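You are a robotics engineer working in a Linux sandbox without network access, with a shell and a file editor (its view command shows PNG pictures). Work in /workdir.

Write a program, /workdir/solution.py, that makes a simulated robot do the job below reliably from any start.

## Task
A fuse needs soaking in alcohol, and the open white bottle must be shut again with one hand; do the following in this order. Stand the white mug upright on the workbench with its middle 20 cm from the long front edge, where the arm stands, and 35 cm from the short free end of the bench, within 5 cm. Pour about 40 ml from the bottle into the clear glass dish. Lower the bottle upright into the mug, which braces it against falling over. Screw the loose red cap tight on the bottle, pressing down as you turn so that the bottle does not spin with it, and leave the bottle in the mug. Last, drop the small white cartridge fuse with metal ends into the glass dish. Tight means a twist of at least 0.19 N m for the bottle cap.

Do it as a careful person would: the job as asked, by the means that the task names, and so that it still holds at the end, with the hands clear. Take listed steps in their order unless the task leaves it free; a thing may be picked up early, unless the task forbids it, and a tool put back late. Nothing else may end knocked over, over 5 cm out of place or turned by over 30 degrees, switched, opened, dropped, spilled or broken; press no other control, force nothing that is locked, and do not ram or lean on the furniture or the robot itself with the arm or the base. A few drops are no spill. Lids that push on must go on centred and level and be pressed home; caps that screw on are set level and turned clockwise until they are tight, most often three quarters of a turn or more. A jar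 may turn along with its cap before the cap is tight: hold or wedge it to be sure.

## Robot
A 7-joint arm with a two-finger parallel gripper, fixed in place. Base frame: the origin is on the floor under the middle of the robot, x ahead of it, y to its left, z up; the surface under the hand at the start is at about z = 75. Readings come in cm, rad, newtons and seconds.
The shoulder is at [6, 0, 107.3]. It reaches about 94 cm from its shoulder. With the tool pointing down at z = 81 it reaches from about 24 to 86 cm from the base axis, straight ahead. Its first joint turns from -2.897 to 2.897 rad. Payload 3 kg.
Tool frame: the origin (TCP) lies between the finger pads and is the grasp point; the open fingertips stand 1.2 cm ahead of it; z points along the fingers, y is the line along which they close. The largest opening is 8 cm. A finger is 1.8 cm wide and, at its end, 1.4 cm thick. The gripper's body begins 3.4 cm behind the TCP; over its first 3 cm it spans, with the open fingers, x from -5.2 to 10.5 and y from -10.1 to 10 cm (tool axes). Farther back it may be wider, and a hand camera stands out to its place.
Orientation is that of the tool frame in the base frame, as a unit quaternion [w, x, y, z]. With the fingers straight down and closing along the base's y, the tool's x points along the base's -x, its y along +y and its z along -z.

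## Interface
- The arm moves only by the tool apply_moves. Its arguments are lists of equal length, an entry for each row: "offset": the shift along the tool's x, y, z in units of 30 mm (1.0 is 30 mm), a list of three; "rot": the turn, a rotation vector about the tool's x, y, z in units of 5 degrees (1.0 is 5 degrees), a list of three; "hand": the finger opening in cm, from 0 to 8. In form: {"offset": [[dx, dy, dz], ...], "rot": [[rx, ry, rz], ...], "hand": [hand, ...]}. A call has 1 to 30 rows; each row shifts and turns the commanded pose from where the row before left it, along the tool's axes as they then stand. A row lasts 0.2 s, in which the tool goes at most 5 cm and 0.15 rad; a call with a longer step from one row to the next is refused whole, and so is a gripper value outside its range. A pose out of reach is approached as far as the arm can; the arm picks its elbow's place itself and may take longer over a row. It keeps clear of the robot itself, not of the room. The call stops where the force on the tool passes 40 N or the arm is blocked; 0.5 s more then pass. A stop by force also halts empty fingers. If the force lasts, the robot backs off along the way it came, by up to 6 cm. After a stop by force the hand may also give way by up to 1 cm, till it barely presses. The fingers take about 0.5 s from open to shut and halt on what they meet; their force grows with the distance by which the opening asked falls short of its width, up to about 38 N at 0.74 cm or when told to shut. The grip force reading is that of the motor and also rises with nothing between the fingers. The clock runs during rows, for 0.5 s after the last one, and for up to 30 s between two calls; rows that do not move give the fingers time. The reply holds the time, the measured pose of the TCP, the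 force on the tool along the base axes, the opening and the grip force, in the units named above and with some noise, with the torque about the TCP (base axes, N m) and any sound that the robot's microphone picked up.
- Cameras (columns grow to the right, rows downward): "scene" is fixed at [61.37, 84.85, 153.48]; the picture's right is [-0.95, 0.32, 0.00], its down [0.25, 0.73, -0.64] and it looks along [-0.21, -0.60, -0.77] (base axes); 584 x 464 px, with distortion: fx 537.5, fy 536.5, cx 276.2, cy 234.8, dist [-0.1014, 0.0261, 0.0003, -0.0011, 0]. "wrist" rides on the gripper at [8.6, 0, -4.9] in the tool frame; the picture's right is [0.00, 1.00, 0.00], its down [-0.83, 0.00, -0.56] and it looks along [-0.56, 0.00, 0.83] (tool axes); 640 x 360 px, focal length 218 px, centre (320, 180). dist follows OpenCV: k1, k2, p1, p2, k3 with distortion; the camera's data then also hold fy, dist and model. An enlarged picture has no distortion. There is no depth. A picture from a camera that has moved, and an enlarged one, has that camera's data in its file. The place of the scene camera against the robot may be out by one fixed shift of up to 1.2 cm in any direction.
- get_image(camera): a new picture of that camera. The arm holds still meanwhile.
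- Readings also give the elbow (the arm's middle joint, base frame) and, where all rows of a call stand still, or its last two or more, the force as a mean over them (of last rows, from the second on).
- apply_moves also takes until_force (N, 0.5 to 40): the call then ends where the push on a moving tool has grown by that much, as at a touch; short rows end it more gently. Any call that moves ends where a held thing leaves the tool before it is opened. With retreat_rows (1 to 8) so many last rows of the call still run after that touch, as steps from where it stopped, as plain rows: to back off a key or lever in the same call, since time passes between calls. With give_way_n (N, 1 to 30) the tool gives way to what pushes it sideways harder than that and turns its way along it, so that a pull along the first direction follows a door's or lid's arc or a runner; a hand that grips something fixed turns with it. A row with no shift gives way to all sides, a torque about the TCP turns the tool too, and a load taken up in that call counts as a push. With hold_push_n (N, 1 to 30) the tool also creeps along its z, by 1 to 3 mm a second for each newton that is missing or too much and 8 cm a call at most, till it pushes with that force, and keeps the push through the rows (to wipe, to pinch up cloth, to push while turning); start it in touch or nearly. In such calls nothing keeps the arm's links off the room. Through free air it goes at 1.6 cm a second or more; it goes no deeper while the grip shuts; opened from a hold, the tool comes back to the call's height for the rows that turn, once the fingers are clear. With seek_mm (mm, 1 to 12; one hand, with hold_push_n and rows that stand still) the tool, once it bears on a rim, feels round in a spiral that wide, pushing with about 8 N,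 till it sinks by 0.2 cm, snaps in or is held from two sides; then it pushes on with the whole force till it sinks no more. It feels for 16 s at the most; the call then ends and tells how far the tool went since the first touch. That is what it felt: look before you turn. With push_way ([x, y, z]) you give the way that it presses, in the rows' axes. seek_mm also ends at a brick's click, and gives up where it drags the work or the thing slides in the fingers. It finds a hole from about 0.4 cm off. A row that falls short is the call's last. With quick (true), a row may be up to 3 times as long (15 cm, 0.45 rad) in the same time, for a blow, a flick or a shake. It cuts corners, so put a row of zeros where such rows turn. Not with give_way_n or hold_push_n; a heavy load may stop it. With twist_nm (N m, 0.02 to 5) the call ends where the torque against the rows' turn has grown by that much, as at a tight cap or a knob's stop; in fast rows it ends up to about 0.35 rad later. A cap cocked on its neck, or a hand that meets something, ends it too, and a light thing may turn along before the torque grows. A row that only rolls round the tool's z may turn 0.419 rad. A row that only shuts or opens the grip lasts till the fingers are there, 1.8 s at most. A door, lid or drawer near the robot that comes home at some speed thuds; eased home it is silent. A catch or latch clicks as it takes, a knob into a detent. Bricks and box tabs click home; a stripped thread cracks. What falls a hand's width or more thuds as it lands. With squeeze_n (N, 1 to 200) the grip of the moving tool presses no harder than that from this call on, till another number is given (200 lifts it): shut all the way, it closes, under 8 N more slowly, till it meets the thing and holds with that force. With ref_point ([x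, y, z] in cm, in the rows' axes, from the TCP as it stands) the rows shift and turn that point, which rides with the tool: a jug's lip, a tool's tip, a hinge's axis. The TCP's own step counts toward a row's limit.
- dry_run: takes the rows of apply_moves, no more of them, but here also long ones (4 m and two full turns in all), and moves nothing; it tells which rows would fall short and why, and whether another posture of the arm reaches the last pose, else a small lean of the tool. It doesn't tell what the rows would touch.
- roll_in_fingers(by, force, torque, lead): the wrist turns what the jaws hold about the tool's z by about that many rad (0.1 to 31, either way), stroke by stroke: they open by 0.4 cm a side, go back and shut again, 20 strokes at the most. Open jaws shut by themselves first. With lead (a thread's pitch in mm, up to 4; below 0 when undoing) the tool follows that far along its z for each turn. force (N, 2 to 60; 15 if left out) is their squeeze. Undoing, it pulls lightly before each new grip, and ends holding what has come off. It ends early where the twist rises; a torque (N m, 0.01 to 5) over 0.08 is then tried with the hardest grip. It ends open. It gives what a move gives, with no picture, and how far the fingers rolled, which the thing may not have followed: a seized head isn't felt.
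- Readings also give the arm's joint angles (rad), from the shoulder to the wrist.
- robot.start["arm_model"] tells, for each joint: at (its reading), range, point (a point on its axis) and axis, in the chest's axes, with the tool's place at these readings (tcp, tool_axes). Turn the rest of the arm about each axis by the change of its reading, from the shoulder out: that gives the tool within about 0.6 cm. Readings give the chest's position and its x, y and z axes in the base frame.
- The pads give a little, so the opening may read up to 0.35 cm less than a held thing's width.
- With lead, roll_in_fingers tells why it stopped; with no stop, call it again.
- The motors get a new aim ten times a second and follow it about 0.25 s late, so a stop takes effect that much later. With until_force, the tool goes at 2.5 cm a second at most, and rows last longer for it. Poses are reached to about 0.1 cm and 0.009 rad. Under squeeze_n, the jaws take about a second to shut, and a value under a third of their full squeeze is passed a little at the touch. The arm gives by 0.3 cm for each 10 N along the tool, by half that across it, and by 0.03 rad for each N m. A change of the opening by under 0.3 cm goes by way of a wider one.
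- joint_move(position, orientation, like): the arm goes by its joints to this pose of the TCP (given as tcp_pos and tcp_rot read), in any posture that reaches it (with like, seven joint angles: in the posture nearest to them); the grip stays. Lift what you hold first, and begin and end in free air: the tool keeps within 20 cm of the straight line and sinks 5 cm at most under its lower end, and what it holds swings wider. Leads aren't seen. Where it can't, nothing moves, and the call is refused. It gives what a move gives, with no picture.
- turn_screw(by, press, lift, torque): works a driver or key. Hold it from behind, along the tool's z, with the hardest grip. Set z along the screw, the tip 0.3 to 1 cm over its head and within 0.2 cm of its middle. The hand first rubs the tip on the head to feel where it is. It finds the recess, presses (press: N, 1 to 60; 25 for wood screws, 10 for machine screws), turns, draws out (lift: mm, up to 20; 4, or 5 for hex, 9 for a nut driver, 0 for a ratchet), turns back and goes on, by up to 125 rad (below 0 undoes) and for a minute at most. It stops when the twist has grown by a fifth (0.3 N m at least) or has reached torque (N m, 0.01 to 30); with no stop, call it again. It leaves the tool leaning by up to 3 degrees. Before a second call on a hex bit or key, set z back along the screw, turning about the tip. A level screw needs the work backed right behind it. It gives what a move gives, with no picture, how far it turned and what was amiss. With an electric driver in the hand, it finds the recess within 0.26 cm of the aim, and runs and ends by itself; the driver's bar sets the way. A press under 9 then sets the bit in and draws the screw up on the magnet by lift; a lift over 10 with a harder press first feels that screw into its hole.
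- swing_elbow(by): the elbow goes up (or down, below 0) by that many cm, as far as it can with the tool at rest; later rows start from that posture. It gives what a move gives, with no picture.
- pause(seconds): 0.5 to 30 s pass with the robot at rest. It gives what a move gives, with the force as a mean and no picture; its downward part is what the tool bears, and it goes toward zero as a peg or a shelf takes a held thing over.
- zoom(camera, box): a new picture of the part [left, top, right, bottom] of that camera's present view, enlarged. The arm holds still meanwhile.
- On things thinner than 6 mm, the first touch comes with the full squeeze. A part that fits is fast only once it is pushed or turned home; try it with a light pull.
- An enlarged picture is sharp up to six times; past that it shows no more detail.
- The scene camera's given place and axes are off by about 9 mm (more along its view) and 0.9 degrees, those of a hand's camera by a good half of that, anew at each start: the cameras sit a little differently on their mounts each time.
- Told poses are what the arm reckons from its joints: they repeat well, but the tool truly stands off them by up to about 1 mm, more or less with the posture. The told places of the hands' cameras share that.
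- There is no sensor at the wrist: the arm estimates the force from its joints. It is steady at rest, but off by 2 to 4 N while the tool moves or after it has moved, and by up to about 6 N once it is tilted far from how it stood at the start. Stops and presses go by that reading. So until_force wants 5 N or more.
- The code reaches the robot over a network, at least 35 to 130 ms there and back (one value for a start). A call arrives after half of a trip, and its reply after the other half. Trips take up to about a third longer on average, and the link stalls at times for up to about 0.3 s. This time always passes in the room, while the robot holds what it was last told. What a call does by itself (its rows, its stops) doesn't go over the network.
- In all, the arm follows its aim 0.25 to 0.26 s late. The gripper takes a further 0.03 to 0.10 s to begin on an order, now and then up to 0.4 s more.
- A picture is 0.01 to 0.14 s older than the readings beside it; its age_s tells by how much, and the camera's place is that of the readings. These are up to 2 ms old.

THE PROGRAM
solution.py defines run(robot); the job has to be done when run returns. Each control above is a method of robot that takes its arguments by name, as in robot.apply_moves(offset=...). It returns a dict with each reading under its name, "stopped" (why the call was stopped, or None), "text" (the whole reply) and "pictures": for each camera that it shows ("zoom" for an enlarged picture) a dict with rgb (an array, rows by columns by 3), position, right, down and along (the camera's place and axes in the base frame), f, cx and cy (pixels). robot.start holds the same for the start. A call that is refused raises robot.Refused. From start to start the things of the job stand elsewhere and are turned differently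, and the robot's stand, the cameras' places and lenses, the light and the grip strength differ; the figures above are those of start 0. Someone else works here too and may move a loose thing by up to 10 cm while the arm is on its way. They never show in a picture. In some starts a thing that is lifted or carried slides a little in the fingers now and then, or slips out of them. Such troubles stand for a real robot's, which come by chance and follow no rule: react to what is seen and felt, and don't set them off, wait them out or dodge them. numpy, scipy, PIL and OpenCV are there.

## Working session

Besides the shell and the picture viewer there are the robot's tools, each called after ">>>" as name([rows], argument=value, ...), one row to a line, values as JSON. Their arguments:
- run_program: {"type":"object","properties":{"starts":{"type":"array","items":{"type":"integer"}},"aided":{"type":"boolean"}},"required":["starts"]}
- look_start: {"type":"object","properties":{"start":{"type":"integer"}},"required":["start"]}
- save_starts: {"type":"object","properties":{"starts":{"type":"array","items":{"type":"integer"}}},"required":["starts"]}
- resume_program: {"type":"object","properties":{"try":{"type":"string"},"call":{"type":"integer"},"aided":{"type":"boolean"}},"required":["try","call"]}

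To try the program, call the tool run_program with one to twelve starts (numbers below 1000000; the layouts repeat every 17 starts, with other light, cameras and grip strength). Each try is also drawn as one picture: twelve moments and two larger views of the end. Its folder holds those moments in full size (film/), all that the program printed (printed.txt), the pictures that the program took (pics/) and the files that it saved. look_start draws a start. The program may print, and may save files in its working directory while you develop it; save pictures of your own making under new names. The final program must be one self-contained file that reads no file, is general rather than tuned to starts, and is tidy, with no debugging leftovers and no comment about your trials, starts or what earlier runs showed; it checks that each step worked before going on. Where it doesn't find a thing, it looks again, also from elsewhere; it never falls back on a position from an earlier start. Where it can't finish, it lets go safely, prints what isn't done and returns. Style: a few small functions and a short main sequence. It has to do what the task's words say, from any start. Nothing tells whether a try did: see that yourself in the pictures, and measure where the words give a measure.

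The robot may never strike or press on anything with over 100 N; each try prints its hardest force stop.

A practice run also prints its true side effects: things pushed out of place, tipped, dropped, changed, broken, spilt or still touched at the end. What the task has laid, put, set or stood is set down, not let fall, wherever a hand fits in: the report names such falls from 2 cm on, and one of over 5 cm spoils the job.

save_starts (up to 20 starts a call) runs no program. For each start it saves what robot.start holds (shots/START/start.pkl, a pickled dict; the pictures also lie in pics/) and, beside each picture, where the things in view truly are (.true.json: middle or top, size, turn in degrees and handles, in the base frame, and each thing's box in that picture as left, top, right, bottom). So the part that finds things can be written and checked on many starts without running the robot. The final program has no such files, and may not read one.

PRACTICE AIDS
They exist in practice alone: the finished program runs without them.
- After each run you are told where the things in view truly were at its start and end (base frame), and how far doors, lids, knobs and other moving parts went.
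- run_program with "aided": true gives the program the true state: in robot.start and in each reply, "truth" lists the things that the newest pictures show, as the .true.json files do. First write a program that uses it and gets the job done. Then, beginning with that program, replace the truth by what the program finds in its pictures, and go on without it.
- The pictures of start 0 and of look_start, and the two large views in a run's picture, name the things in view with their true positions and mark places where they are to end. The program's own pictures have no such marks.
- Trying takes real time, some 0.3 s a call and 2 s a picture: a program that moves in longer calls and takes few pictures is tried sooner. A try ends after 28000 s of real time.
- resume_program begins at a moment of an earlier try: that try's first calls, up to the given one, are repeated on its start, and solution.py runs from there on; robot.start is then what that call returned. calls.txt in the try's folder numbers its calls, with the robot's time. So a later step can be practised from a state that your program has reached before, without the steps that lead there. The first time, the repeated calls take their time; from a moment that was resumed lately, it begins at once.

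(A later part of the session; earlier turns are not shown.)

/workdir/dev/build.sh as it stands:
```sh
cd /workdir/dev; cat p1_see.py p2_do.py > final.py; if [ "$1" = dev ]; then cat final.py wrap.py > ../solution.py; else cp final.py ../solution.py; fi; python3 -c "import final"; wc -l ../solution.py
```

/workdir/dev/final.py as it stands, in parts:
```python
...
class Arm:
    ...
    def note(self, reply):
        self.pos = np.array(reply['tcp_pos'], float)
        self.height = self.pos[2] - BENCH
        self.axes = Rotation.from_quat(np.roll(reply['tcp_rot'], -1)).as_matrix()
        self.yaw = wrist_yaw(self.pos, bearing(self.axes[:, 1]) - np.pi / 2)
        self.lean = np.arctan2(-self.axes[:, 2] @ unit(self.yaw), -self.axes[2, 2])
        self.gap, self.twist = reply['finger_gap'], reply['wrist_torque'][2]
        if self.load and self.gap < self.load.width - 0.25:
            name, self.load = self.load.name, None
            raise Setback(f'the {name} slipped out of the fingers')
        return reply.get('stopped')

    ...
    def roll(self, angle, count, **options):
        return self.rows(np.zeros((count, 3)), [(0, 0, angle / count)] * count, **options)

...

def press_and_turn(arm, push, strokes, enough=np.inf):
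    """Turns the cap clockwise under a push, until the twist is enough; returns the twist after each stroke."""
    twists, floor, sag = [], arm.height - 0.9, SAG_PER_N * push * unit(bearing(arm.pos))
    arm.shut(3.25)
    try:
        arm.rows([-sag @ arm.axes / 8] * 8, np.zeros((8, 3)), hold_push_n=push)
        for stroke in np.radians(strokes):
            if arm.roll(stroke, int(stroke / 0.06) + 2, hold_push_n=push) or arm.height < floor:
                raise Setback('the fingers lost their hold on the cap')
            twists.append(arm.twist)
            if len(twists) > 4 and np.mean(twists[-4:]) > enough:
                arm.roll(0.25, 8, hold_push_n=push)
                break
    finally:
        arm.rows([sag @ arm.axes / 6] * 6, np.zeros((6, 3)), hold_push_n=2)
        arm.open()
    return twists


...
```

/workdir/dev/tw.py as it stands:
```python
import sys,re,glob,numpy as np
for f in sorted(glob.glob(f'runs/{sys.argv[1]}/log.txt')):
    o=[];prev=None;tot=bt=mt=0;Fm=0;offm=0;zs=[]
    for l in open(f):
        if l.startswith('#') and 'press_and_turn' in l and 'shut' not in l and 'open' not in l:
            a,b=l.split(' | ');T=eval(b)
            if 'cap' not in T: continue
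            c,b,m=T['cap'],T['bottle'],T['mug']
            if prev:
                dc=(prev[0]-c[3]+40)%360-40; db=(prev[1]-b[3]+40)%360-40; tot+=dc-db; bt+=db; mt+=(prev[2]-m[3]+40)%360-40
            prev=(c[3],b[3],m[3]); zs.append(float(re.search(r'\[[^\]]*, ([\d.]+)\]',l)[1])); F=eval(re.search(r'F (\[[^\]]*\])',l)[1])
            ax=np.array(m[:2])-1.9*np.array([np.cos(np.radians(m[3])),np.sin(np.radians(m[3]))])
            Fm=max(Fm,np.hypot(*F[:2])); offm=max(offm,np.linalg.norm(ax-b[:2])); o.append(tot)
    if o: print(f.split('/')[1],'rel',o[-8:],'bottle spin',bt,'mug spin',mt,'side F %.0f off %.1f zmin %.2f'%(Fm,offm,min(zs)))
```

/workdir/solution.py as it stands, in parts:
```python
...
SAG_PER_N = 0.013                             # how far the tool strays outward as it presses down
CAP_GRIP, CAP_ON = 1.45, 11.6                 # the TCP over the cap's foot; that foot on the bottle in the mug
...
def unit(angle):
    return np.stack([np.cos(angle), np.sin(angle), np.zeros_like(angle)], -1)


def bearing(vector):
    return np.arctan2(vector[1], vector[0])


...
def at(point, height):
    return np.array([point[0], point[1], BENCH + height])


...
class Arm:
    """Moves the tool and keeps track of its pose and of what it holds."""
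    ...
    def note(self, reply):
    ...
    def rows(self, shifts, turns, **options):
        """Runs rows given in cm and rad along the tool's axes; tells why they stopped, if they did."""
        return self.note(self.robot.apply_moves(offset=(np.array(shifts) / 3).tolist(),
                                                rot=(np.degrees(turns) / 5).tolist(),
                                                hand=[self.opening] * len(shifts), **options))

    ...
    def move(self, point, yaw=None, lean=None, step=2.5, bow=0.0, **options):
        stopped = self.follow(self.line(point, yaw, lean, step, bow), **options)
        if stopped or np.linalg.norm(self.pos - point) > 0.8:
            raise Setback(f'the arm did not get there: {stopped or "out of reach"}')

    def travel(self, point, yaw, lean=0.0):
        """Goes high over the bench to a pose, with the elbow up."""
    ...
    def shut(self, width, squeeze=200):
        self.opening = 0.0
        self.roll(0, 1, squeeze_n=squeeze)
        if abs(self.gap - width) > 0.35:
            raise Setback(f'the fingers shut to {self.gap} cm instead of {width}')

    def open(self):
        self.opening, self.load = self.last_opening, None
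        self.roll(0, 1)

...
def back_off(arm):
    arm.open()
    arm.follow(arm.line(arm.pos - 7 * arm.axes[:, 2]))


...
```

>>> resume_program(try="031_start128", call=271, aided=true)

```text
start 128: the program ran to its end; ended at 546 s after 132 calls; force stops 0; side effects: none; picture: runs/034_start128/film.png
truly, at the start (base frame, cm): mug middle [72.7, 22.2, 79.7], turned 131.0 degrees; workbench top top [87.7, 38.2, 75.0], turned -135.0 degrees; alcohol bottle middle [58.5, 48.7, 80.9], turned 82.0 degrees; glass dish middle [46.7, 37.9, 76.6], turned 124.0 degrees; cartridge fuse middle [38.9, 41.7, 75.3], turned -135.0 degrees
truly, at the end (base frame, cm): mug middle [35.5, 60.5, 79.7], turned 124.0 degrees; workbench top top [87.7, 38.2, 75.0], turned -135.0 degrees; alcohol bottle middle [36.0, 58.8, 81.6], turned -41.0 degrees; glass dish middle [46.7, 37.9, 76.6], turned 124.0 degrees; bottle cap middle [36.0, 58.8, 87.1], turned -83.0 degrees; cross screwdriver middle [56.9, 69.0, 76.5], turned -130.0 degrees; magnifying glass middle [33.2, 89.8, 75.9], turned -115.0 degrees; antistatic brush middle [68.0, 69.5, 75.6], turned -127.0 degrees; controller board middle [68.6, 54.5, 75.8], turned -38.0 degrees
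rel 42.0
part 0 twist 0.231 rel 42.0
part 1 twist 0.186 rel 42.0
part 2 twist 0.202 rel 42.0
twist 0.206 +- 0.016
```

```bash
cd /workdir/dev; sh build.sh; cmp ../solution.py ../runs/031_start132/solution.py && echo "restored: identical to the tested file"
```

```text
864 ../solution.py
restored: identical to the tested file
```

```bash
cd /workdir/dev; cat > probe_twist4.py <<'E'


def run(robot):
    arm = Arm(robot)
    arm.opening = arm.last_opening = 5.2
    def truth():
        return {t['name']: t for t in robot.get_image(camera='wrist')['truth']}
    arm.travel(at((32, 50), 34), 1.0, 0.17)
    cap = np.array(truth()['bottle cap']['centre'], float)
    def rel():
        T = truth()
        return (T['alcohol bottle']['yaw'] - T['bottle cap']['yaw']) % 360
    print('rel', rel())
    yaw = bearing(cap) + 2.4
    arm.travel(at(cap, 23), yaw)
    def stroke(angle, count, down=0.0, **o):
        r = robot.apply_moves(offset=[[0, 0, down / 3 / count]] * count, rot=[[0, 0, angle / 5 / count]] * count, hand=[arm.opening] * count, **o)
        arm.note(r); return r
    def scan(**o):
        out = {}
        for thr in (0.1, 0.2, 0.3, 0.4, 0.5):
            for _ in range(4):
                robot.pause(seconds=1.5)
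                r = stroke(7, 5, twist_nm=thr, **o)
                out.setdefault(thr, []).append((int(bool(r['stopped'])), r['wrist_torque'][2]))
                if r['stopped'] and thr == 0.1: last = r['stopped']
        return out
    def grip():
        arm.move(at(arm.pos, CAP_ON + CAP_GRIP + 2.5), yaw)
        cap = np.array(truth()['bottle cap']['centre'], float)
        arm.move(at(cap, CAP_ON + CAP_GRIP - 0.25), yaw, step=0.7)
        arm.shut(3.25)
        arm.rows([-sag @ arm.axes / 8] * 8, np.zeros((8, 3)), hold_push_n=30)
    def release():
        arm.rows([sag @ arm.axes / 6] * 6, np.zeros((6, 3)), hold_push_n=2); arm.open()
    sag = SAG_PER_N * 30 * unit(bearing(arm.pos))
    arm.move(at(cap, CAP_ON + CAP_GRIP + 2.5), yaw)
    print('air', scan())
    grip(); print('cap', scan(hold_push_n=30)); release()
    grip()
    r = stroke(3, 3, hold_push_n=30)
    for i in range(30):
        down = float(np.clip(0.03 * (36.5 - r['force'][2]), -0.1, 0.12))
        r = stroke(4, 3, down)
        print('%.2f' % down, r['force'], r['wrist_torque'][2], r['tcp_pos'][2], rel(), r['stopped'] or '')
        if r['stopped']: break
    release()
    back_off(arm)
    print('rel', rel())
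E
cat final_027.py probe_twist4.py > ../solution.py
```

```text
(no output)
```

>>> resume_program(try="031_start128", call=271, aided=true)

```text
start 128: the program ran to its end; ended at 635 s after 163 calls; force stops 0; side effects: none; picture: runs/035_start128/film.png
truly, at the start (base frame, cm): mug middle [72.7, 22.2, 79.7], turned 131.0 degrees; workbench top top [87.7, 38.2, 75.0], turned -135.0 degrees; alcohol bottle middle [58.5, 48.7, 80.9], turned 82.0 degrees; glass dish middle [46.7, 37.9, 76.6], turned 124.0 degrees; cartridge fuse middle [38.9, 41.7, 75.3], turned -135.0 degrees
truly, at the end (base frame, cm): mug middle [37.0, 63.2, 79.7], turned 78.0 degrees; workbench top top [87.7, 38.2, 75.0], turned -135.0 degrees; alcohol bottle middle [36.5, 61.3, 81.6], turned 125.0 degrees; glass dish middle [46.7, 37.9, 76.6], turned 124.0 degrees; bottle cap middle [36.5, 61.3, 87.1], turned 75.0 degrees; cross screwdriver middle [56.9, 69.0, 76.5], turned -130.0 degrees; magnifying glass middle [33.2, 89.8, 75.9], turned -115.0 degrees; antistatic brush middle [68.0, 69.5, 75.6], turned -127.0 degrees; controller board middle [68.6, 54.5, 75.8], turned -38.0 degrees
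rel 42.0
air {0.1: [(1, 0.2), (0, 0.08), (0, -0.09), (0, 0.03)], 0.2: [(0, 0.11), (0, 0.12), (0, 0.02), (0, 0.08)], 0.3: [(0, 0.03), (0, 0.13), (0, 0.04), (0, 0.09)], 0.4: [(0, -0.02), (0, 0.0), (0, 0.09), (0, 0.14)], 0.5: [(0, 0.08), (0, 0.07), (0, 0.11), (0, -0.06)]}
cap {0.1: [(1, 0.06), (1, 0.0), (1, 0.07), (1, 0.01)], 0.2: [(1, 0.07), (0, 0.21), (1, 0.03), (1, 0.18)], 0.3: [(0, 0.1), (1, 0.03), (1, 0.06), (0, 0.2)], 0.4: [(0, 0.15), (0, 0.47), (0, 0.29), (0, 0.17)], 0.5: [(0, 0.13), (0, 0.14), (0, 0.21), (0, 0.19)]}
0.12 [1.2, -3.1, 33.7] 0.28 87.75 47.0 
0.08 [-1.6, -3.0, 33.6] 0.31 87.75 48.0 
0.09 [-2.6, -3.2, 34.8] 0.19 87.77 47.0 
0.05 [-0.7, -0.6, 35.0] 0.31 87.77 48.0 
0.04 [-1.6, 0.1, 34.5] 0.29 87.77 49.0 
0.06 [-1.6, 0.2, 36.4] 0.33 87.77 51.0 
0.00 [-0.6, -0.4, 37.0] 0.36 87.77 50.0 
-0.01 [-0.6, -0.1, 37.2] 0.25 87.76 50.0 
-0.02 [-0.9, 0.6, 35.1] 0.37 87.77 50.0 
0.04 [-2.4, -1.2, 36.7] 0.26 87.77 50.0 
-0.01 [-1.7, -0.6, 37.5] 0.17 87.78 50.0 
-0.03 [0.7, -0.6, 34.8] 0.31 87.78 50.0 
0.05 [-1.1, 1.4, 37.0] 0.32 87.77 50.0 
-0.01 [-0.1, 0.8, 37.9] 0.31 87.77 51.0 
-0.04 [0.6, 1.1, 35.0] 0.28 87.78 50.0 
0.04 [-0.8, 1.9, 35.9] 0.3 87.78 50.0 
0.02 [-0.2, 1.4, 37.6] 0.38 87.78 50.0 
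-0.03 [-0.7, 1.3, 36.6] 0.44 87.78 51.0 
-0.00 [-0.7, -0.6, 36.4] 0.35 87.77 50.0 
0.00 [-0.8, 0.7, 36.8] 0.36 87.77 51.0 
-0.01 [0.0, 0.2, 36.6] 0.34 87.76 51.0 
-0.00 [-0.8, 1.0, 36.1] 0.31 87.76 51.0 
0.01 [-0.4, -0.3, 36.0] 0.19 87.76 51.0 
0.01 [0.4, 0.5, 36.5] 0.32 87.76 51.0 
0.00 [-0.8, 1.8, 36.0] 0.3 87.76 51.0 
0.01 [-0.5, 2.3, 36.7] 0.2 87.76 51.0 
-0.01 [-0.1, 1.9, 36.5] 0.44 87.76 51.0 
0.00 [-0.2, 0.6, 36.0] 0.3 87.77 51.0 
0.01 [-0.3, 0.3, 36.2] 0.4 87.76 51.0 
0.01 [-0.3, -0.6, 36.7] 0.32 87.76 51.0 
rel 50.0
```

```bash
cd /workdir/dev; sh build.sh; cmp ../solution.py ../runs/031_start132/solution.py && echo "restored"; cat ../runs/035*/printed.txt | head -40
```

```text
864 ../solution.py
restored
rel 42.0
air {0.1: [(1, 0.2), (0, 0.08), (0, -0.09), (0, 0.03)], 0.2: [(0, 0.11), (0, 0.12), (0, 0.02), (0, 0.08)], 0.3: [(0, 0.03), (0, 0.13), (0, 0.04), (0, 0.09)], 0.4: [(0, -0.02), (0, 0.0), (0, 0.09), (0, 0.14)], 0.5: [(0, 0.08), (0, 0.07), (0, 0.11), (0, -0.06)]}
cap {0.1: [(1, 0.06), (1, 0.0), (1, 0.07), (1, 0.01)], 0.2: [(1, 0.07), (0, 0.21), (1, 0.03), (1, 0.18)], 0.3: [(0, 0.1), (1, 0.03), (1, 0.06), (0, 0.2)], 0.4: [(0, 0.15), (0, 0.47), (0, 0.29), (0, 0.17)], 0.5: [(0, 0.13), (0, 0.14), (0, 0.21), (0, 0.19)]}
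0.12 [1.2, -3.1, 33.7] 0.28 87.75 47.0 
0.08 [-1.6, -3.0, 33.6] 0.31 87.75 48.0 
0.09 [-2.6, -3.2, 34.8] 0.19 87.77 47.0 
0.05 [-0.7, -0.6, 35.0] 0.31 87.77 48.0 
0.04 [-1.6, 0.1, 34.5] 0.29 87.77 49.0 
0.06 [-1.6, 0.2, 36.4] 0.33 87.77 51.0 
0.00 [-0.6, -0.4, 37.0] 0.36 87.77 50.0 
-0.01 [-0.6, -0.1, 37.2] 0.25 87.76 50.0 
-0.02 [-0.9, 0.6, 35.1] 0.37 87.77 50.0 
0.04 [-2.4, -1.2, 36.7] 0.26 87.77 50.0 
-0.01 [-1.7, -0.6, 37.5] 0.17 87.78 50.0 
-0.03 [0.7, -0.6, 34.8] 0.31 87.78 50.0 
0.05 [-1.1, 1.4, 37.0] 0.32 87.77 50.0 
-0.01 [-0.1, 0.8, 37.9] 0.31 87.77 51.0 
-0.04 [0.6, 1.1, 35.0] 0.28 87.78 50.0 
0.04 [-0.8, 1.9, 35.9] 0.3 87.78 50.0 
0.02 [-0.2, 1.4, 37.6] 0.38 87.78 50.0 
-0.03 [-0.7, 1.3, 36.6] 0.44 87.78 51.0 
-0.00 [-0.7, -0.6, 36.4] 0.35 87.77 50.0 
0.00 [-0.8, 0.7, 36.8] 0.36 87.77 51.0 
-0.01 [0.0, 0.2, 36.6] 0.34 87.76 51.0 
-0.00 [-0.8, 1.0, 36.1] 0.31 87.76 51.0 
0.01 [-0.4, -0.3, 36.0] 0.19 87.76 51.0 
0.01 [0.4, 0.5, 36.5] 0.32 87.76 51.0 
0.00 [-0.8, 1.8, 36.0] 0.3 87.76 51.0 
0.01 [-0.5, 2.3, 36.7] 0.2 87.76 51.0 
-0.01 [-0.1, 1.9, 36.5] 0.44 87.76 51.0 
0.00 [-0.2, 0.6, 36.0] 0.3 87.77 51.0 
0.01 [-0.3, 0.3, 36.2] 0.4 87.76 51.0 
0.01 [-0.3, -0.6, 36.7] 0.32 87.76 51.0 
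rel 50.0
```

```bash
cd /workdir/dev; python3 - <<'E'
s=open('p2_do.py').read()
def rep(a,b):
    global s
    assert s.count(a)==1,a
    s=s.replace(a,b)
rep("""        self.gap, self.twist = reply['finger_gap'], reply['wrist_torque'][2]
""","""        self.gap, self.push, self.twist = reply['finger_gap'], reply['force'][2], reply['wrist_torque'][2]
""")
rep("""def press_and_turn(arm, push, strokes, enough=np.inf):
""","""def snug_up(arm, floor, push=35.5):
    \"\"\"Turns the cap its last few degrees under a push just short of the arm's force stop.\"\"\"
    for _ in range(8):
        down = np.clip(0.05 * (push - arm.push), -0.1, 0.15)
        if arm.rows([(0, 0, down / 3)] * 3, [(0, 0, 0.016)] * 3) or arm.height < floor:
            break


def press_and_turn(arm, push, strokes, enough=np.inf):
""")
rep("""                arm.roll(0.25, 8, hold_push_n=push)
""","""                snug_up(arm, floor)
""")
open('p2_do.py','w').write(s)
E
sh build.sh; cp final.py final_036.py
cat > probe_twist5.py <<'E'


def run(robot):
    arm = Arm(robot)
    arm.opening = arm.last_opening = 5.2
    def truth():
        return {t['name']: t for t in robot.get_image(camera='wrist')['truth']}
    arm.travel(at((32, 50), 34), 1.0, 0.17)
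    cap = np.array(truth()['bottle cap']['centre'], float)
    def rel():
        T = truth()
        return (T['alcohol bottle']['yaw'] - T['bottle cap']['yaw']) % 360, T['alcohol bottle']['centre'], T['mug']['centre'], T['mug']['yaw']
    print('rel', rel())
    yaw = bearing(cap) + 2.4
    arm.travel(at(cap, 23), yaw)
    note = arm.note
    def loud(r):
        s = note(r); print('  ', r['force'], r['wrist_torque'][2], r['tcp_pos'], s or ''); return s
    sag = SAG_PER_N * 30 * unit(bearing(arm.pos))
    for push in (35.5, 35.5, 44):
        arm.move(at(arm.pos, CAP_ON + CAP_GRIP + 2.5), yaw)
        cap = np.array(truth()['bottle cap']['centre'], float)
        arm.move(at(cap, CAP_ON + CAP_GRIP - 0.25), yaw, step=0.7)
        floor = arm.height - 0.9
        arm.shut(3.25)
        arm.rows([-sag @ arm.axes / 8] * 8, np.zeros((8, 3)), hold_push_n=30)
        arm.roll(0.07, 3, hold_push_n=30)
        arm.note = loud
        snug_up(arm, floor, push)
        print('push', push, rel())
        arm.rows([sag @ arm.axes / 6] * 6, np.zeros((6, 3)), hold_push_n=2); arm.open()
        arm.note = note
    back_off(arm)
    print('rel', rel())
E
cat final_036.py probe_twist5.py > ../solution.py
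```

```text
872 ../solution.py
```

>>> resume_program(try="031_start128", call=271, aided=true)

```text
start 128: the program ran to its end; ended at 478 s after 55 calls; force stops 1, the hardest at 40 N; side effects: none; picture: runs/036_start128/film.png
truly, at the start (base frame, cm): mug middle [72.7, 22.2, 79.7], turned 131.0 degrees; workbench top top [87.7, 38.2, 75.0], turned -135.0 degrees; alcohol bottle middle [58.5, 48.7, 80.9], turned 82.0 degrees; glass dish middle [46.7, 37.9, 76.6], turned 124.0 degrees; cartridge fuse middle [38.9, 41.7, 75.3], turned -135.0 degrees
truly, at the end (base frame, cm): mug middle [35.5, 60.6, 79.7], turned 125.0 degrees; workbench top top [87.7, 38.2, 75.0], turned -135.0 degrees; alcohol bottle middle [36.4, 59.7, 81.6], turned -80.0 degrees; glass dish middle [46.7, 37.9, 76.6], turned 124.0 degrees; bottle cap middle [36.4, 59.7, 87.1], turned -127.0 degrees; cross screwdriver middle [56.9, 69.0, 76.5], turned -130.0 degrees; magnifying glass middle [33.2, 89.8, 75.9], turned -115.0 degrees; antistatic brush middle [68.0, 69.5, 75.6], turned -127.0 degrees; controller board middle [68.6, 54.5, 75.8], turned -38.0 degrees
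rel (42.0, [36.6, 59.2, 81.6], [35.4, 60.4, 79.7], 129.0)
   [-1.5, -1.3, 33.6] 0.33 [36.57, 59.25, 87.7] 
   [-1.3, -1.8, 34.7] 0.32 [36.6, 59.29, 87.7] 
   [-0.5, -1.7, 35.0] 0.13 [36.59, 59.32, 87.69] 
   [-1.6, -0.9, 34.0] 0.21 [36.55, 59.37, 87.69] 
   [-2.4, -1.3, 37.0] 0.32 [36.56, 59.42, 87.68] 
   [-0.9, -0.5, 35.1] 0.14 [36.63, 59.39, 87.69] 
   [1.6, 0.6, 32.9] 0.18 [36.61, 59.39, 87.69] 
   [-0.8, -1.0, 34.9] 0.2 [36.63, 59.41, 87.67] 
push 35.5 (45.0, [36.6, 59.5, 81.6], [35.4, 60.4, 79.7], 128.0)
   [-0.5, 0.9, 4.5] 0.02 [36.5, 59.27, 87.71] 
   [-1.1, -0.2, 1.8] 0.1 [36.51, 59.26, 87.57] 
   [-1.1, -1.1, 29.9] 0.21 [36.39, 59.23, 87.66] 
   [-2.0, -1.9, 33.9] 0.3 [36.41, 59.28, 87.64] 
   [-2.6, -1.5, 36.2] 0.29 [36.4, 59.31, 87.63] 
   [-2.8, 0.1, 33.6] 0.19 [36.41, 59.32, 87.61] 
   [-1.7, 0.7, 36.5] 0.21 [36.43, 59.34, 87.61] 
   [-0.9, 0.3, 33.9] 0.28 [36.45, 59.33, 87.61] 
   [1.5, -1.0, 35.5] 0.44 [36.41, 59.34, 87.6] 
   [-0.2, -1.3, 36.1] 0.31 [36.44, 59.34, 87.6] 
push 35.5 (45.0, [36.4, 59.4, 81.6], [35.5, 60.5, 79.7], 126.0)
   [-0.7, -0.6, 3.6] -0.07 [36.35, 59.19, 87.65] 
   [-1.0, -0.2, 0.0] 0.01 [36.35, 59.21, 87.39] 
   [-1.0, -1.0, 30.1] 0.3 [36.23, 59.24, 87.74] 
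   [-1.1, -2.1, 32.3] 0.3 [36.23, 59.26, 87.74] 
   [-1.3, -2.9, 35.6] 0.26 [36.23, 59.31, 87.76] 
   [-2.5, -3.0, 37.9] 0.33 [36.26, 59.36, 87.72] 
   [-1.9, -0.9, 2.8] 0.01 [36.33, 59.44, 87.71] stopped in row 3: the force on the tool passed its limit at 40 N (the readings are from after the stop); the commanded pose is now the measured one
push 44 (47.0, [36.4, 59.5, 81.6], [35.5, 60.5, 79.7], 125.0)
   [-2.2, -1.6, 0.9] 0.02 [36.43, 59.68, 87.75] 
   [-1.5, -0.3, 0.1] -0.06 [36.49, 59.81, 87.74] 
rel (47.0, [36.4, 59.7, 81.6], [35.5, 60.6, 79.7], 125.0)
```

```bash
cd /workdir/dev; sed -i 's/np.clip(0.05 \* (push - arm.push), -0.1, 0.15)/np.clip(0.04 * (push - arm.push), -0.1, 0.15)/; s/def snug_up(arm, floor, push=35.5)/def snug_up(arm, floor, push=36)/' p2_do.py; sh build.sh dev; grep -h -E "set_cap/pick_up/shut" ../runs/02[1-5]*/log.txt -H | sed -E 's/.*runs\/([^/]*).*gap [^ ]+ ([^ ]+).*/\2 \1/' | sort -n | sed -n '1,5p;$p'
```

```text
923 ../solution.py
22.3 023_start43
23.5 021_start9
24.1 025_start47
24.8 022_start6
24.9 021_start3
45.2 025_start55
```

>>> run_program(starts=[47,57,55,128,8], aided=true)

```text
start 47: the program ran to its end; ended at 357 s after 244 calls; force stops 0; side effects: none; picture: runs/037_start47/film.png
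truly, at the start (base frame, cm): mug middle [63.8, 27.6, 79.7], turned 106.0 degrees; workbench top top [84.1, 48.8, 75.0], turned -135.0 degrees; alcohol bottle middle [50.4, 50.4, 80.9], turned -26.0 degrees; glass dish middle [58.0, 43.8, 76.6], turned -135.0 degrees; cartridge fuse middle [35.4, 52.3, 75.3], turned -135.0 degrees
truly, at the end (base frame, cm): mug middle [32.4, 71.0, 79.7], turned 101.0 degrees; alcohol bottle middle [32.6, 69.4, 81.6], turned -127.0 degrees; glass dish middle [58.0, 43.8, 76.6], turned -135.0 degrees; solder wire dispenser middle [68.1, 50.1, 75.8], turned 47.0 degrees; sensor board middle [74.2, 55.9, 75.6], turned -51.0 degrees; controller board middle [65.1, 65.1, 75.8], turned -38.0 degrees; bottle cap middle [32.6, 69.4, 87.1], turned -43.0 degrees; soldering iron cord middle [89.0, 41.2, 75.7]; extractor rotor middle [84.7, 67.7, 81.5], turned to 0.0 degrees (shut 0.0, open 360.0); fume extractor middle [85.2, 68.2, 82.4], turned -45.0 degrees; antistatic brush middle [64.5, 80.1, 75.6], turned -127.0 degrees; soldering iron stand middle [91.6, 57.6, 77.9], turned -135.0 degrees; cross screwdriver middle [53.4, 79.5, 76.5], turned -130.0 degrees
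truly, parts that move: extractor rotor turns from 0 (shut) to 360 (open) degrees: 0 at the start, 0 to 0 on the way, 0 at the end; fume extractor switch turns from -12 (shut) to 12 (open) degrees: -12 at the start, -12 to -12 on the way, -12 at the end
The dish holds about 41 ml.
All done.

start 57: the program ran to its end; ended at 394 s after 265 calls; force stops 0; side effects: none; picture: runs/037_start57/film.png
truly, at the start (base frame, cm): mug middle [54.6, -19.4, 79.7], turned 93.0 degrees; workbench top top [89.0, -25.0, 75.0], turned -180.0 degrees; alcohol bottle middle [64.8, 15.2, 80.9], turned 27.0 degrees; glass dish middle [70.3, -7.8, 76.6], turned -7.0 degrees; cartridge fuse middle [57.0, 12.0, 75.3], turned 180.0 degrees
truly, at the end (base frame, cm): mug middle [67.6, 27.4, 79.7], turned 91.0 degrees; workbench top top [89.0, -25.0, 75.0], turned -180.0 degrees; alcohol bottle middle [67.4, 25.6, 81.6], turned 57.0 degrees; glass dish middle [70.3, -7.8, 76.6], turned -6.0 degrees; solder wire dispenser middle [78.6, -12.7, 75.8], turned 2.0 degrees; sensor board middle [87.0, -13.0, 75.6], turned -96.0 degrees; controller board middle [87.0, 0.0, 75.8], turned -83.0 degrees; fume extractor switch middle [100.3, -16.3, 88.3], turned to -12.0 degrees (shut -12.0, open 12.0); bottle cap middle [67.4, 25.6, 87.1], turned -79.0 degrees; soldering iron middle [97.8, -23.9, 79.4], turned -90.0 degrees; extractor rotor middle [102.8, -12.0, 81.5], turned to 0.0 degrees (shut 0.0, open 360.0); fume extractor middle [103.5, -12.0, 82.4], turned -90.0 degrees; soldering iron cord middle [87.1, -33.8, 75.7]; antistatic brush middle [97.2, 11.0, 75.6], turned -172.0 degrees; cross screwdriver middle [89.0, 18.5, 76.5], turned -175.0 degrees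; soldering iron stand middle [100.5, -24.0, 77.9], turned 180.0 degrees
truly, parts that move: fume extractor switch turns from -12 (shut) to 12 (open) degrees: -12 at the start, -12 to -12 on the way, -12 at the end; extractor rotor turns from 0 (shut) to 360 (open) degrees: 0 at the start, 0 to 0 on the way, 0 at the end
The dish holds about 37 ml.
All done.

start 55: the program ran to its end; ended at 380 s after 264 calls; force stops 0; side effects: none; picture: runs/037_start55/film.png
truly, at the start (base frame, cm): mug middle [58.4, 12.1, 79.7], turned -37.0 degrees; workbench top top [80.6, 38.2, 75.0], turned -135.0 degrees; alcohol bottle middle [43.3, 50.6, 80.9], turned -84.0 degrees; glass dish middle [47.7, 19.8, 76.6], turned 63.0 degrees; cartridge fuse middle [31.8, 41.7, 75.3], turned -135.0 degrees; bottle cap middle [43.8, 29.7, 75.7], turned -135.0 degrees; solder wire dispenser middle [64.6, 39.5, 75.8], turned 47.0 degrees; sensor board middle [70.7, 45.3, 75.6], turned -51.0 degrees
truly, at the end (base frame, cm): mug middle [29.4, 59.4, 79.7], turned -39.0 degrees; workbench top top [80.6, 38.2, 75.0], turned -135.0 degrees; alcohol bottle middle [28.1, 60.7, 81.6], turned 178.0 degrees; glass dish middle [47.7, 19.8, 76.6], turned 63.0 degrees; solder wire dispenser middle [64.6, 39.5, 75.8], turned 47.0 degrees; sensor board middle [70.7, 45.3, 75.6], turned -51.0 degrees
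truly, parts that move: fume extractor switch turns from -12 (shut) to 12 (open) degrees: -12 at the start, -12 to -12 on the way, -12 at the end; extractor rotor turns from 0 (shut) to 360 (open) degrees: 0 at the start, 0 to 0 on the way, 0 at the end
The dish holds about 39 ml.
All done.

start 128: the program ran to its end; ended at 391 s after 263 calls; force stops 0; side effects: none; picture: runs/037_start128/film.png
truly, at the start (base frame, cm): mug middle [72.7, 22.2, 79.7], turned 131.0 degrees; workbench top top [87.7, 38.2, 75.0], turned -135.0 degrees; alcohol bottle middle [58.5, 48.7, 80.9], turned 82.0 degrees; glass dish middle [46.7, 37.9, 76.6], turned 124.0 degrees; cartridge fuse middle [38.9, 41.7, 75.3], turned -135.0 degrees
truly, at the end (base frame, cm): mug middle [35.1, 60.2, 79.7], turned 128.0 degrees; workbench top top [87.7, 38.2, 75.0], turned -135.0 degrees; alcohol bottle middle [36.3, 58.7, 81.6], turned -22.0 degrees; glass dish middle [46.7, 37.9, 76.6], turned 124.0 degrees; solder wire dispenser middle [71.6, 39.5, 75.8], turned 47.0 degrees; controller board middle [68.6, 54.5, 75.8], turned -38.0 degrees; sensor board middle [77.8, 45.3, 75.6], turned -51.0 degrees; cross screwdriver middle [56.9, 69.0, 76.5], turned -130.0 degrees; antistatic brush middle [68.0, 69.5, 75.6], turned -127.0 degrees
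truly, parts that move: fume extractor switch turns from -12 (shut) to 12 (open) degrees: -12 at the start, -12 to -12 on the way, -12 at the end; extractor rotor turns from 0 (shut) to 360 (open) degrees: 0 at the start, 0 to 0 on the way, 0 at the end; temperature knob turns from 0 (shut) to 240 (open) degrees: 0 at the start, 0 to 0 on the way, 0 at the end
The dish holds about 39 ml.
All done.

start 8: the program ran to its end; ended at 362 s after 246 calls; force stops 0; side effects: none; picture: runs/037_start8/film.png
truly, at the start (base frame, cm): mug middle [58.4, 19.8, 79.7], turned -121.0 degrees; workbench top top [80.6, 45.3, 75.0], turned -135.0 degrees; alcohol bottle middle [43.8, 48.4, 80.9], turned 175.0 degrees; glass dish middle [55.7, 43.4, 76.6], turned 55.0 degrees; cartridge fuse middle [31.8, 48.8, 75.3], turned -135.0 degrees
truly, at the end (base frame, cm): mug middle [28.6, 66.4, 79.7], turned -122.0 degrees; workbench top top [80.6, 45.3, 75.0], turned -135.0 degrees; alcohol bottle middle [29.3, 68.0, 81.6], turned 77.0 degrees; glass dish middle [55.7, 43.4, 76.6], turned 55.0 degrees; solder wire dispenser middle [64.5, 46.6, 75.8], turned 47.0 degrees; sensor board middle [70.7, 52.3, 75.6], turned -51.0 degrees; controller board middle [61.5, 61.5, 75.8], turned -38.0 degrees; fume extractor switch middle [82.4, 59.4, 88.3], turned to -12.0 degrees (shut -12.0, open 12.0); soldering iron middle [86.0, 52.2, 79.4], turned -45.0 degrees; extractor rotor middle [81.2, 64.2, 81.5], turned to 0.0 degrees (shut 0.0, open 360.0); fume extractor middle [81.7, 64.7, 82.4], turned -45.0 degrees; bottle cap middle [29.3, 68.0, 87.1], turned -39.0 degrees; soldering iron cord middle [85.5, 37.7, 75.7]; antistatic brush middle [60.9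, 76.5, 75.6], turned -127.0 degrees; cross screwdriver middle [49.8, 76.0, 76.5], turned -130.0 degrees; soldering iron stand middle [88.0, 54.1, 77.9], turned -135.0 degrees
truly, parts that move: fume extractor switch turns from -12 (shut) to 12 (open) degrees: -12 at the start, -12 to -12 on the way, -12 at the end; extractor rotor turns from 0 (shut) to 360 (open) degrees: 0 at the start, 0 to 0 on the way, 0 at the end
The dish holds about 41 ml.
All done.
```

```bash
cd /workdir; python3 dev/tw.py '037*'; for f in runs/037*/log.txt; do echo $f $(grep snug_up $f | sed -E 's/.*, ([0-9.]+)\] F \[[^,]*, [^,]*, ([^]]*)\] tz ([^ ]*) gap [^ ]* ([^ ]*).*/\2N@\1/'); done; grep -c "force" runs/037*/printed.txt
```

```text
037_start128 rel [263.0, 263.0, 264.0, 264.0, 264.0, 264.0, 264.0, 264.0] bottle spin 32.0 mug spin 3.0 side F 4 off 0.3 zmin 87.61
037_start47 rel [263.0, 264.0, 264.0, 265.0, 265.0, 266.0, 267.0, 267.0] bottle spin 29.0 mug spin 3.0 side F 4 off 0.5 zmin 87.50
037_start55 rel [262.0, 263.0, 263.0, 264.0, 266.0, 266.0, 266.0, 266.0] bottle spin 28.0 mug spin 3.0 side F 5 off 0.5 zmin 87.62
037_start57 rel [264.0, 264.0, 265.0, 266.0, 266.0, 268.0, 270.0, 269.0] bottle spin 26.0 mug spin 2.0 side F 2 off 0.3 zmin 87.57
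037_start8 rel [263.0, 264.0, 266.0, 267.0, 268.0, 269.0, 269.0, 270.0] bottle spin 25.0 mug spin 3.0 side F 5 off 0.2 zmin 87.47
runs/037_start128/log.txt 32.2N@87.62 35.8N@87.61 36.0N@87.61 36.6N@87.61 34.2N@87.61 35.9N@87.62 35.7N@87.61 35.8N@87.61
runs/037_start47/log.txt 32.1N@87.52 35.3N@87.52 34.3N@87.52 35.2N@87.51 37.0N@87.5 33.6N@87.5 35.1N@87.5 38.0N@87.5
runs/037_start55/log.txt 30.2N@87.69 35.0N@87.68 34.4N@87.65 32.9N@87.63 36.7N@87.62 35.2N@87.62 35.5N@87.62 38.8N@87.62
runs/037_start57/log.txt 33.4N@87.58 35.7N@87.58 35.0N@87.58 34.0N@87.58 35.1N@87.57 35.0N@87.57 38.2N@87.57 35.7N@87.57
runs/037_start8/log.txt 31.3N@87.51 33.4N@87.5 35.4N@87.49 35.9N@87.48 34.8N@87.47 37.3N@87.5 35.4N@87.5 34.9N@87.5
runs/037_start128/printed.txt:0
runs/037_start47/printed.txt:0
runs/037_start55/printed.txt:0
runs/037_start57/printed.txt:0
runs/037_start8/printed.txt:0
```

```bash
cd /workdir/dev; python3 - <<'E'
s=open('p2_do.py').read()
def rep(a,b):
    global s
    assert s.count(a)==1,a
    s=s.replace(a,b)
rep("def snug_up(arm, floor, push=36):","def snug_up(arm, floor):")
rep("np.clip(0.04 * (push - arm.push), -0.1, 0.15)","np.clip(0.04 * (35 - arm.push), -0.1, 0.15)")
open('p2_do.py','w').write(s)
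E
sh build.sh; cp ../solution.py final_038.py; diff final_027.py final_038.py; awk 'length>120' ../solution.py
```

```text
872 ../solution.py
341c341
<         self.gap, self.twist = reply['finger_gap'], reply['wrist_torque'][2]
---
>         self.gap, self.push, self.twist = reply['finger_gap'], reply['force'][2], reply['wrist_torque'][2]
796a797,804
> def snug_up(arm, floor):
>     """Turns the cap its last few degrees under a push just short of the arm's force stop."""
>     for _ in range(8):
>         down = np.clip(0.04 * (35 - arm.push), -0.1, 0.15)
>         if arm.rows([(0, 0, down / 3)] * 3, [(0, 0, 0.016)] * 3) or arm.height < floor:
>             break
> 
> 
808c816
<                 arm.roll(0.25, 8, hold_push_n=push)
---
>                 snug_up(arm, floor)
```

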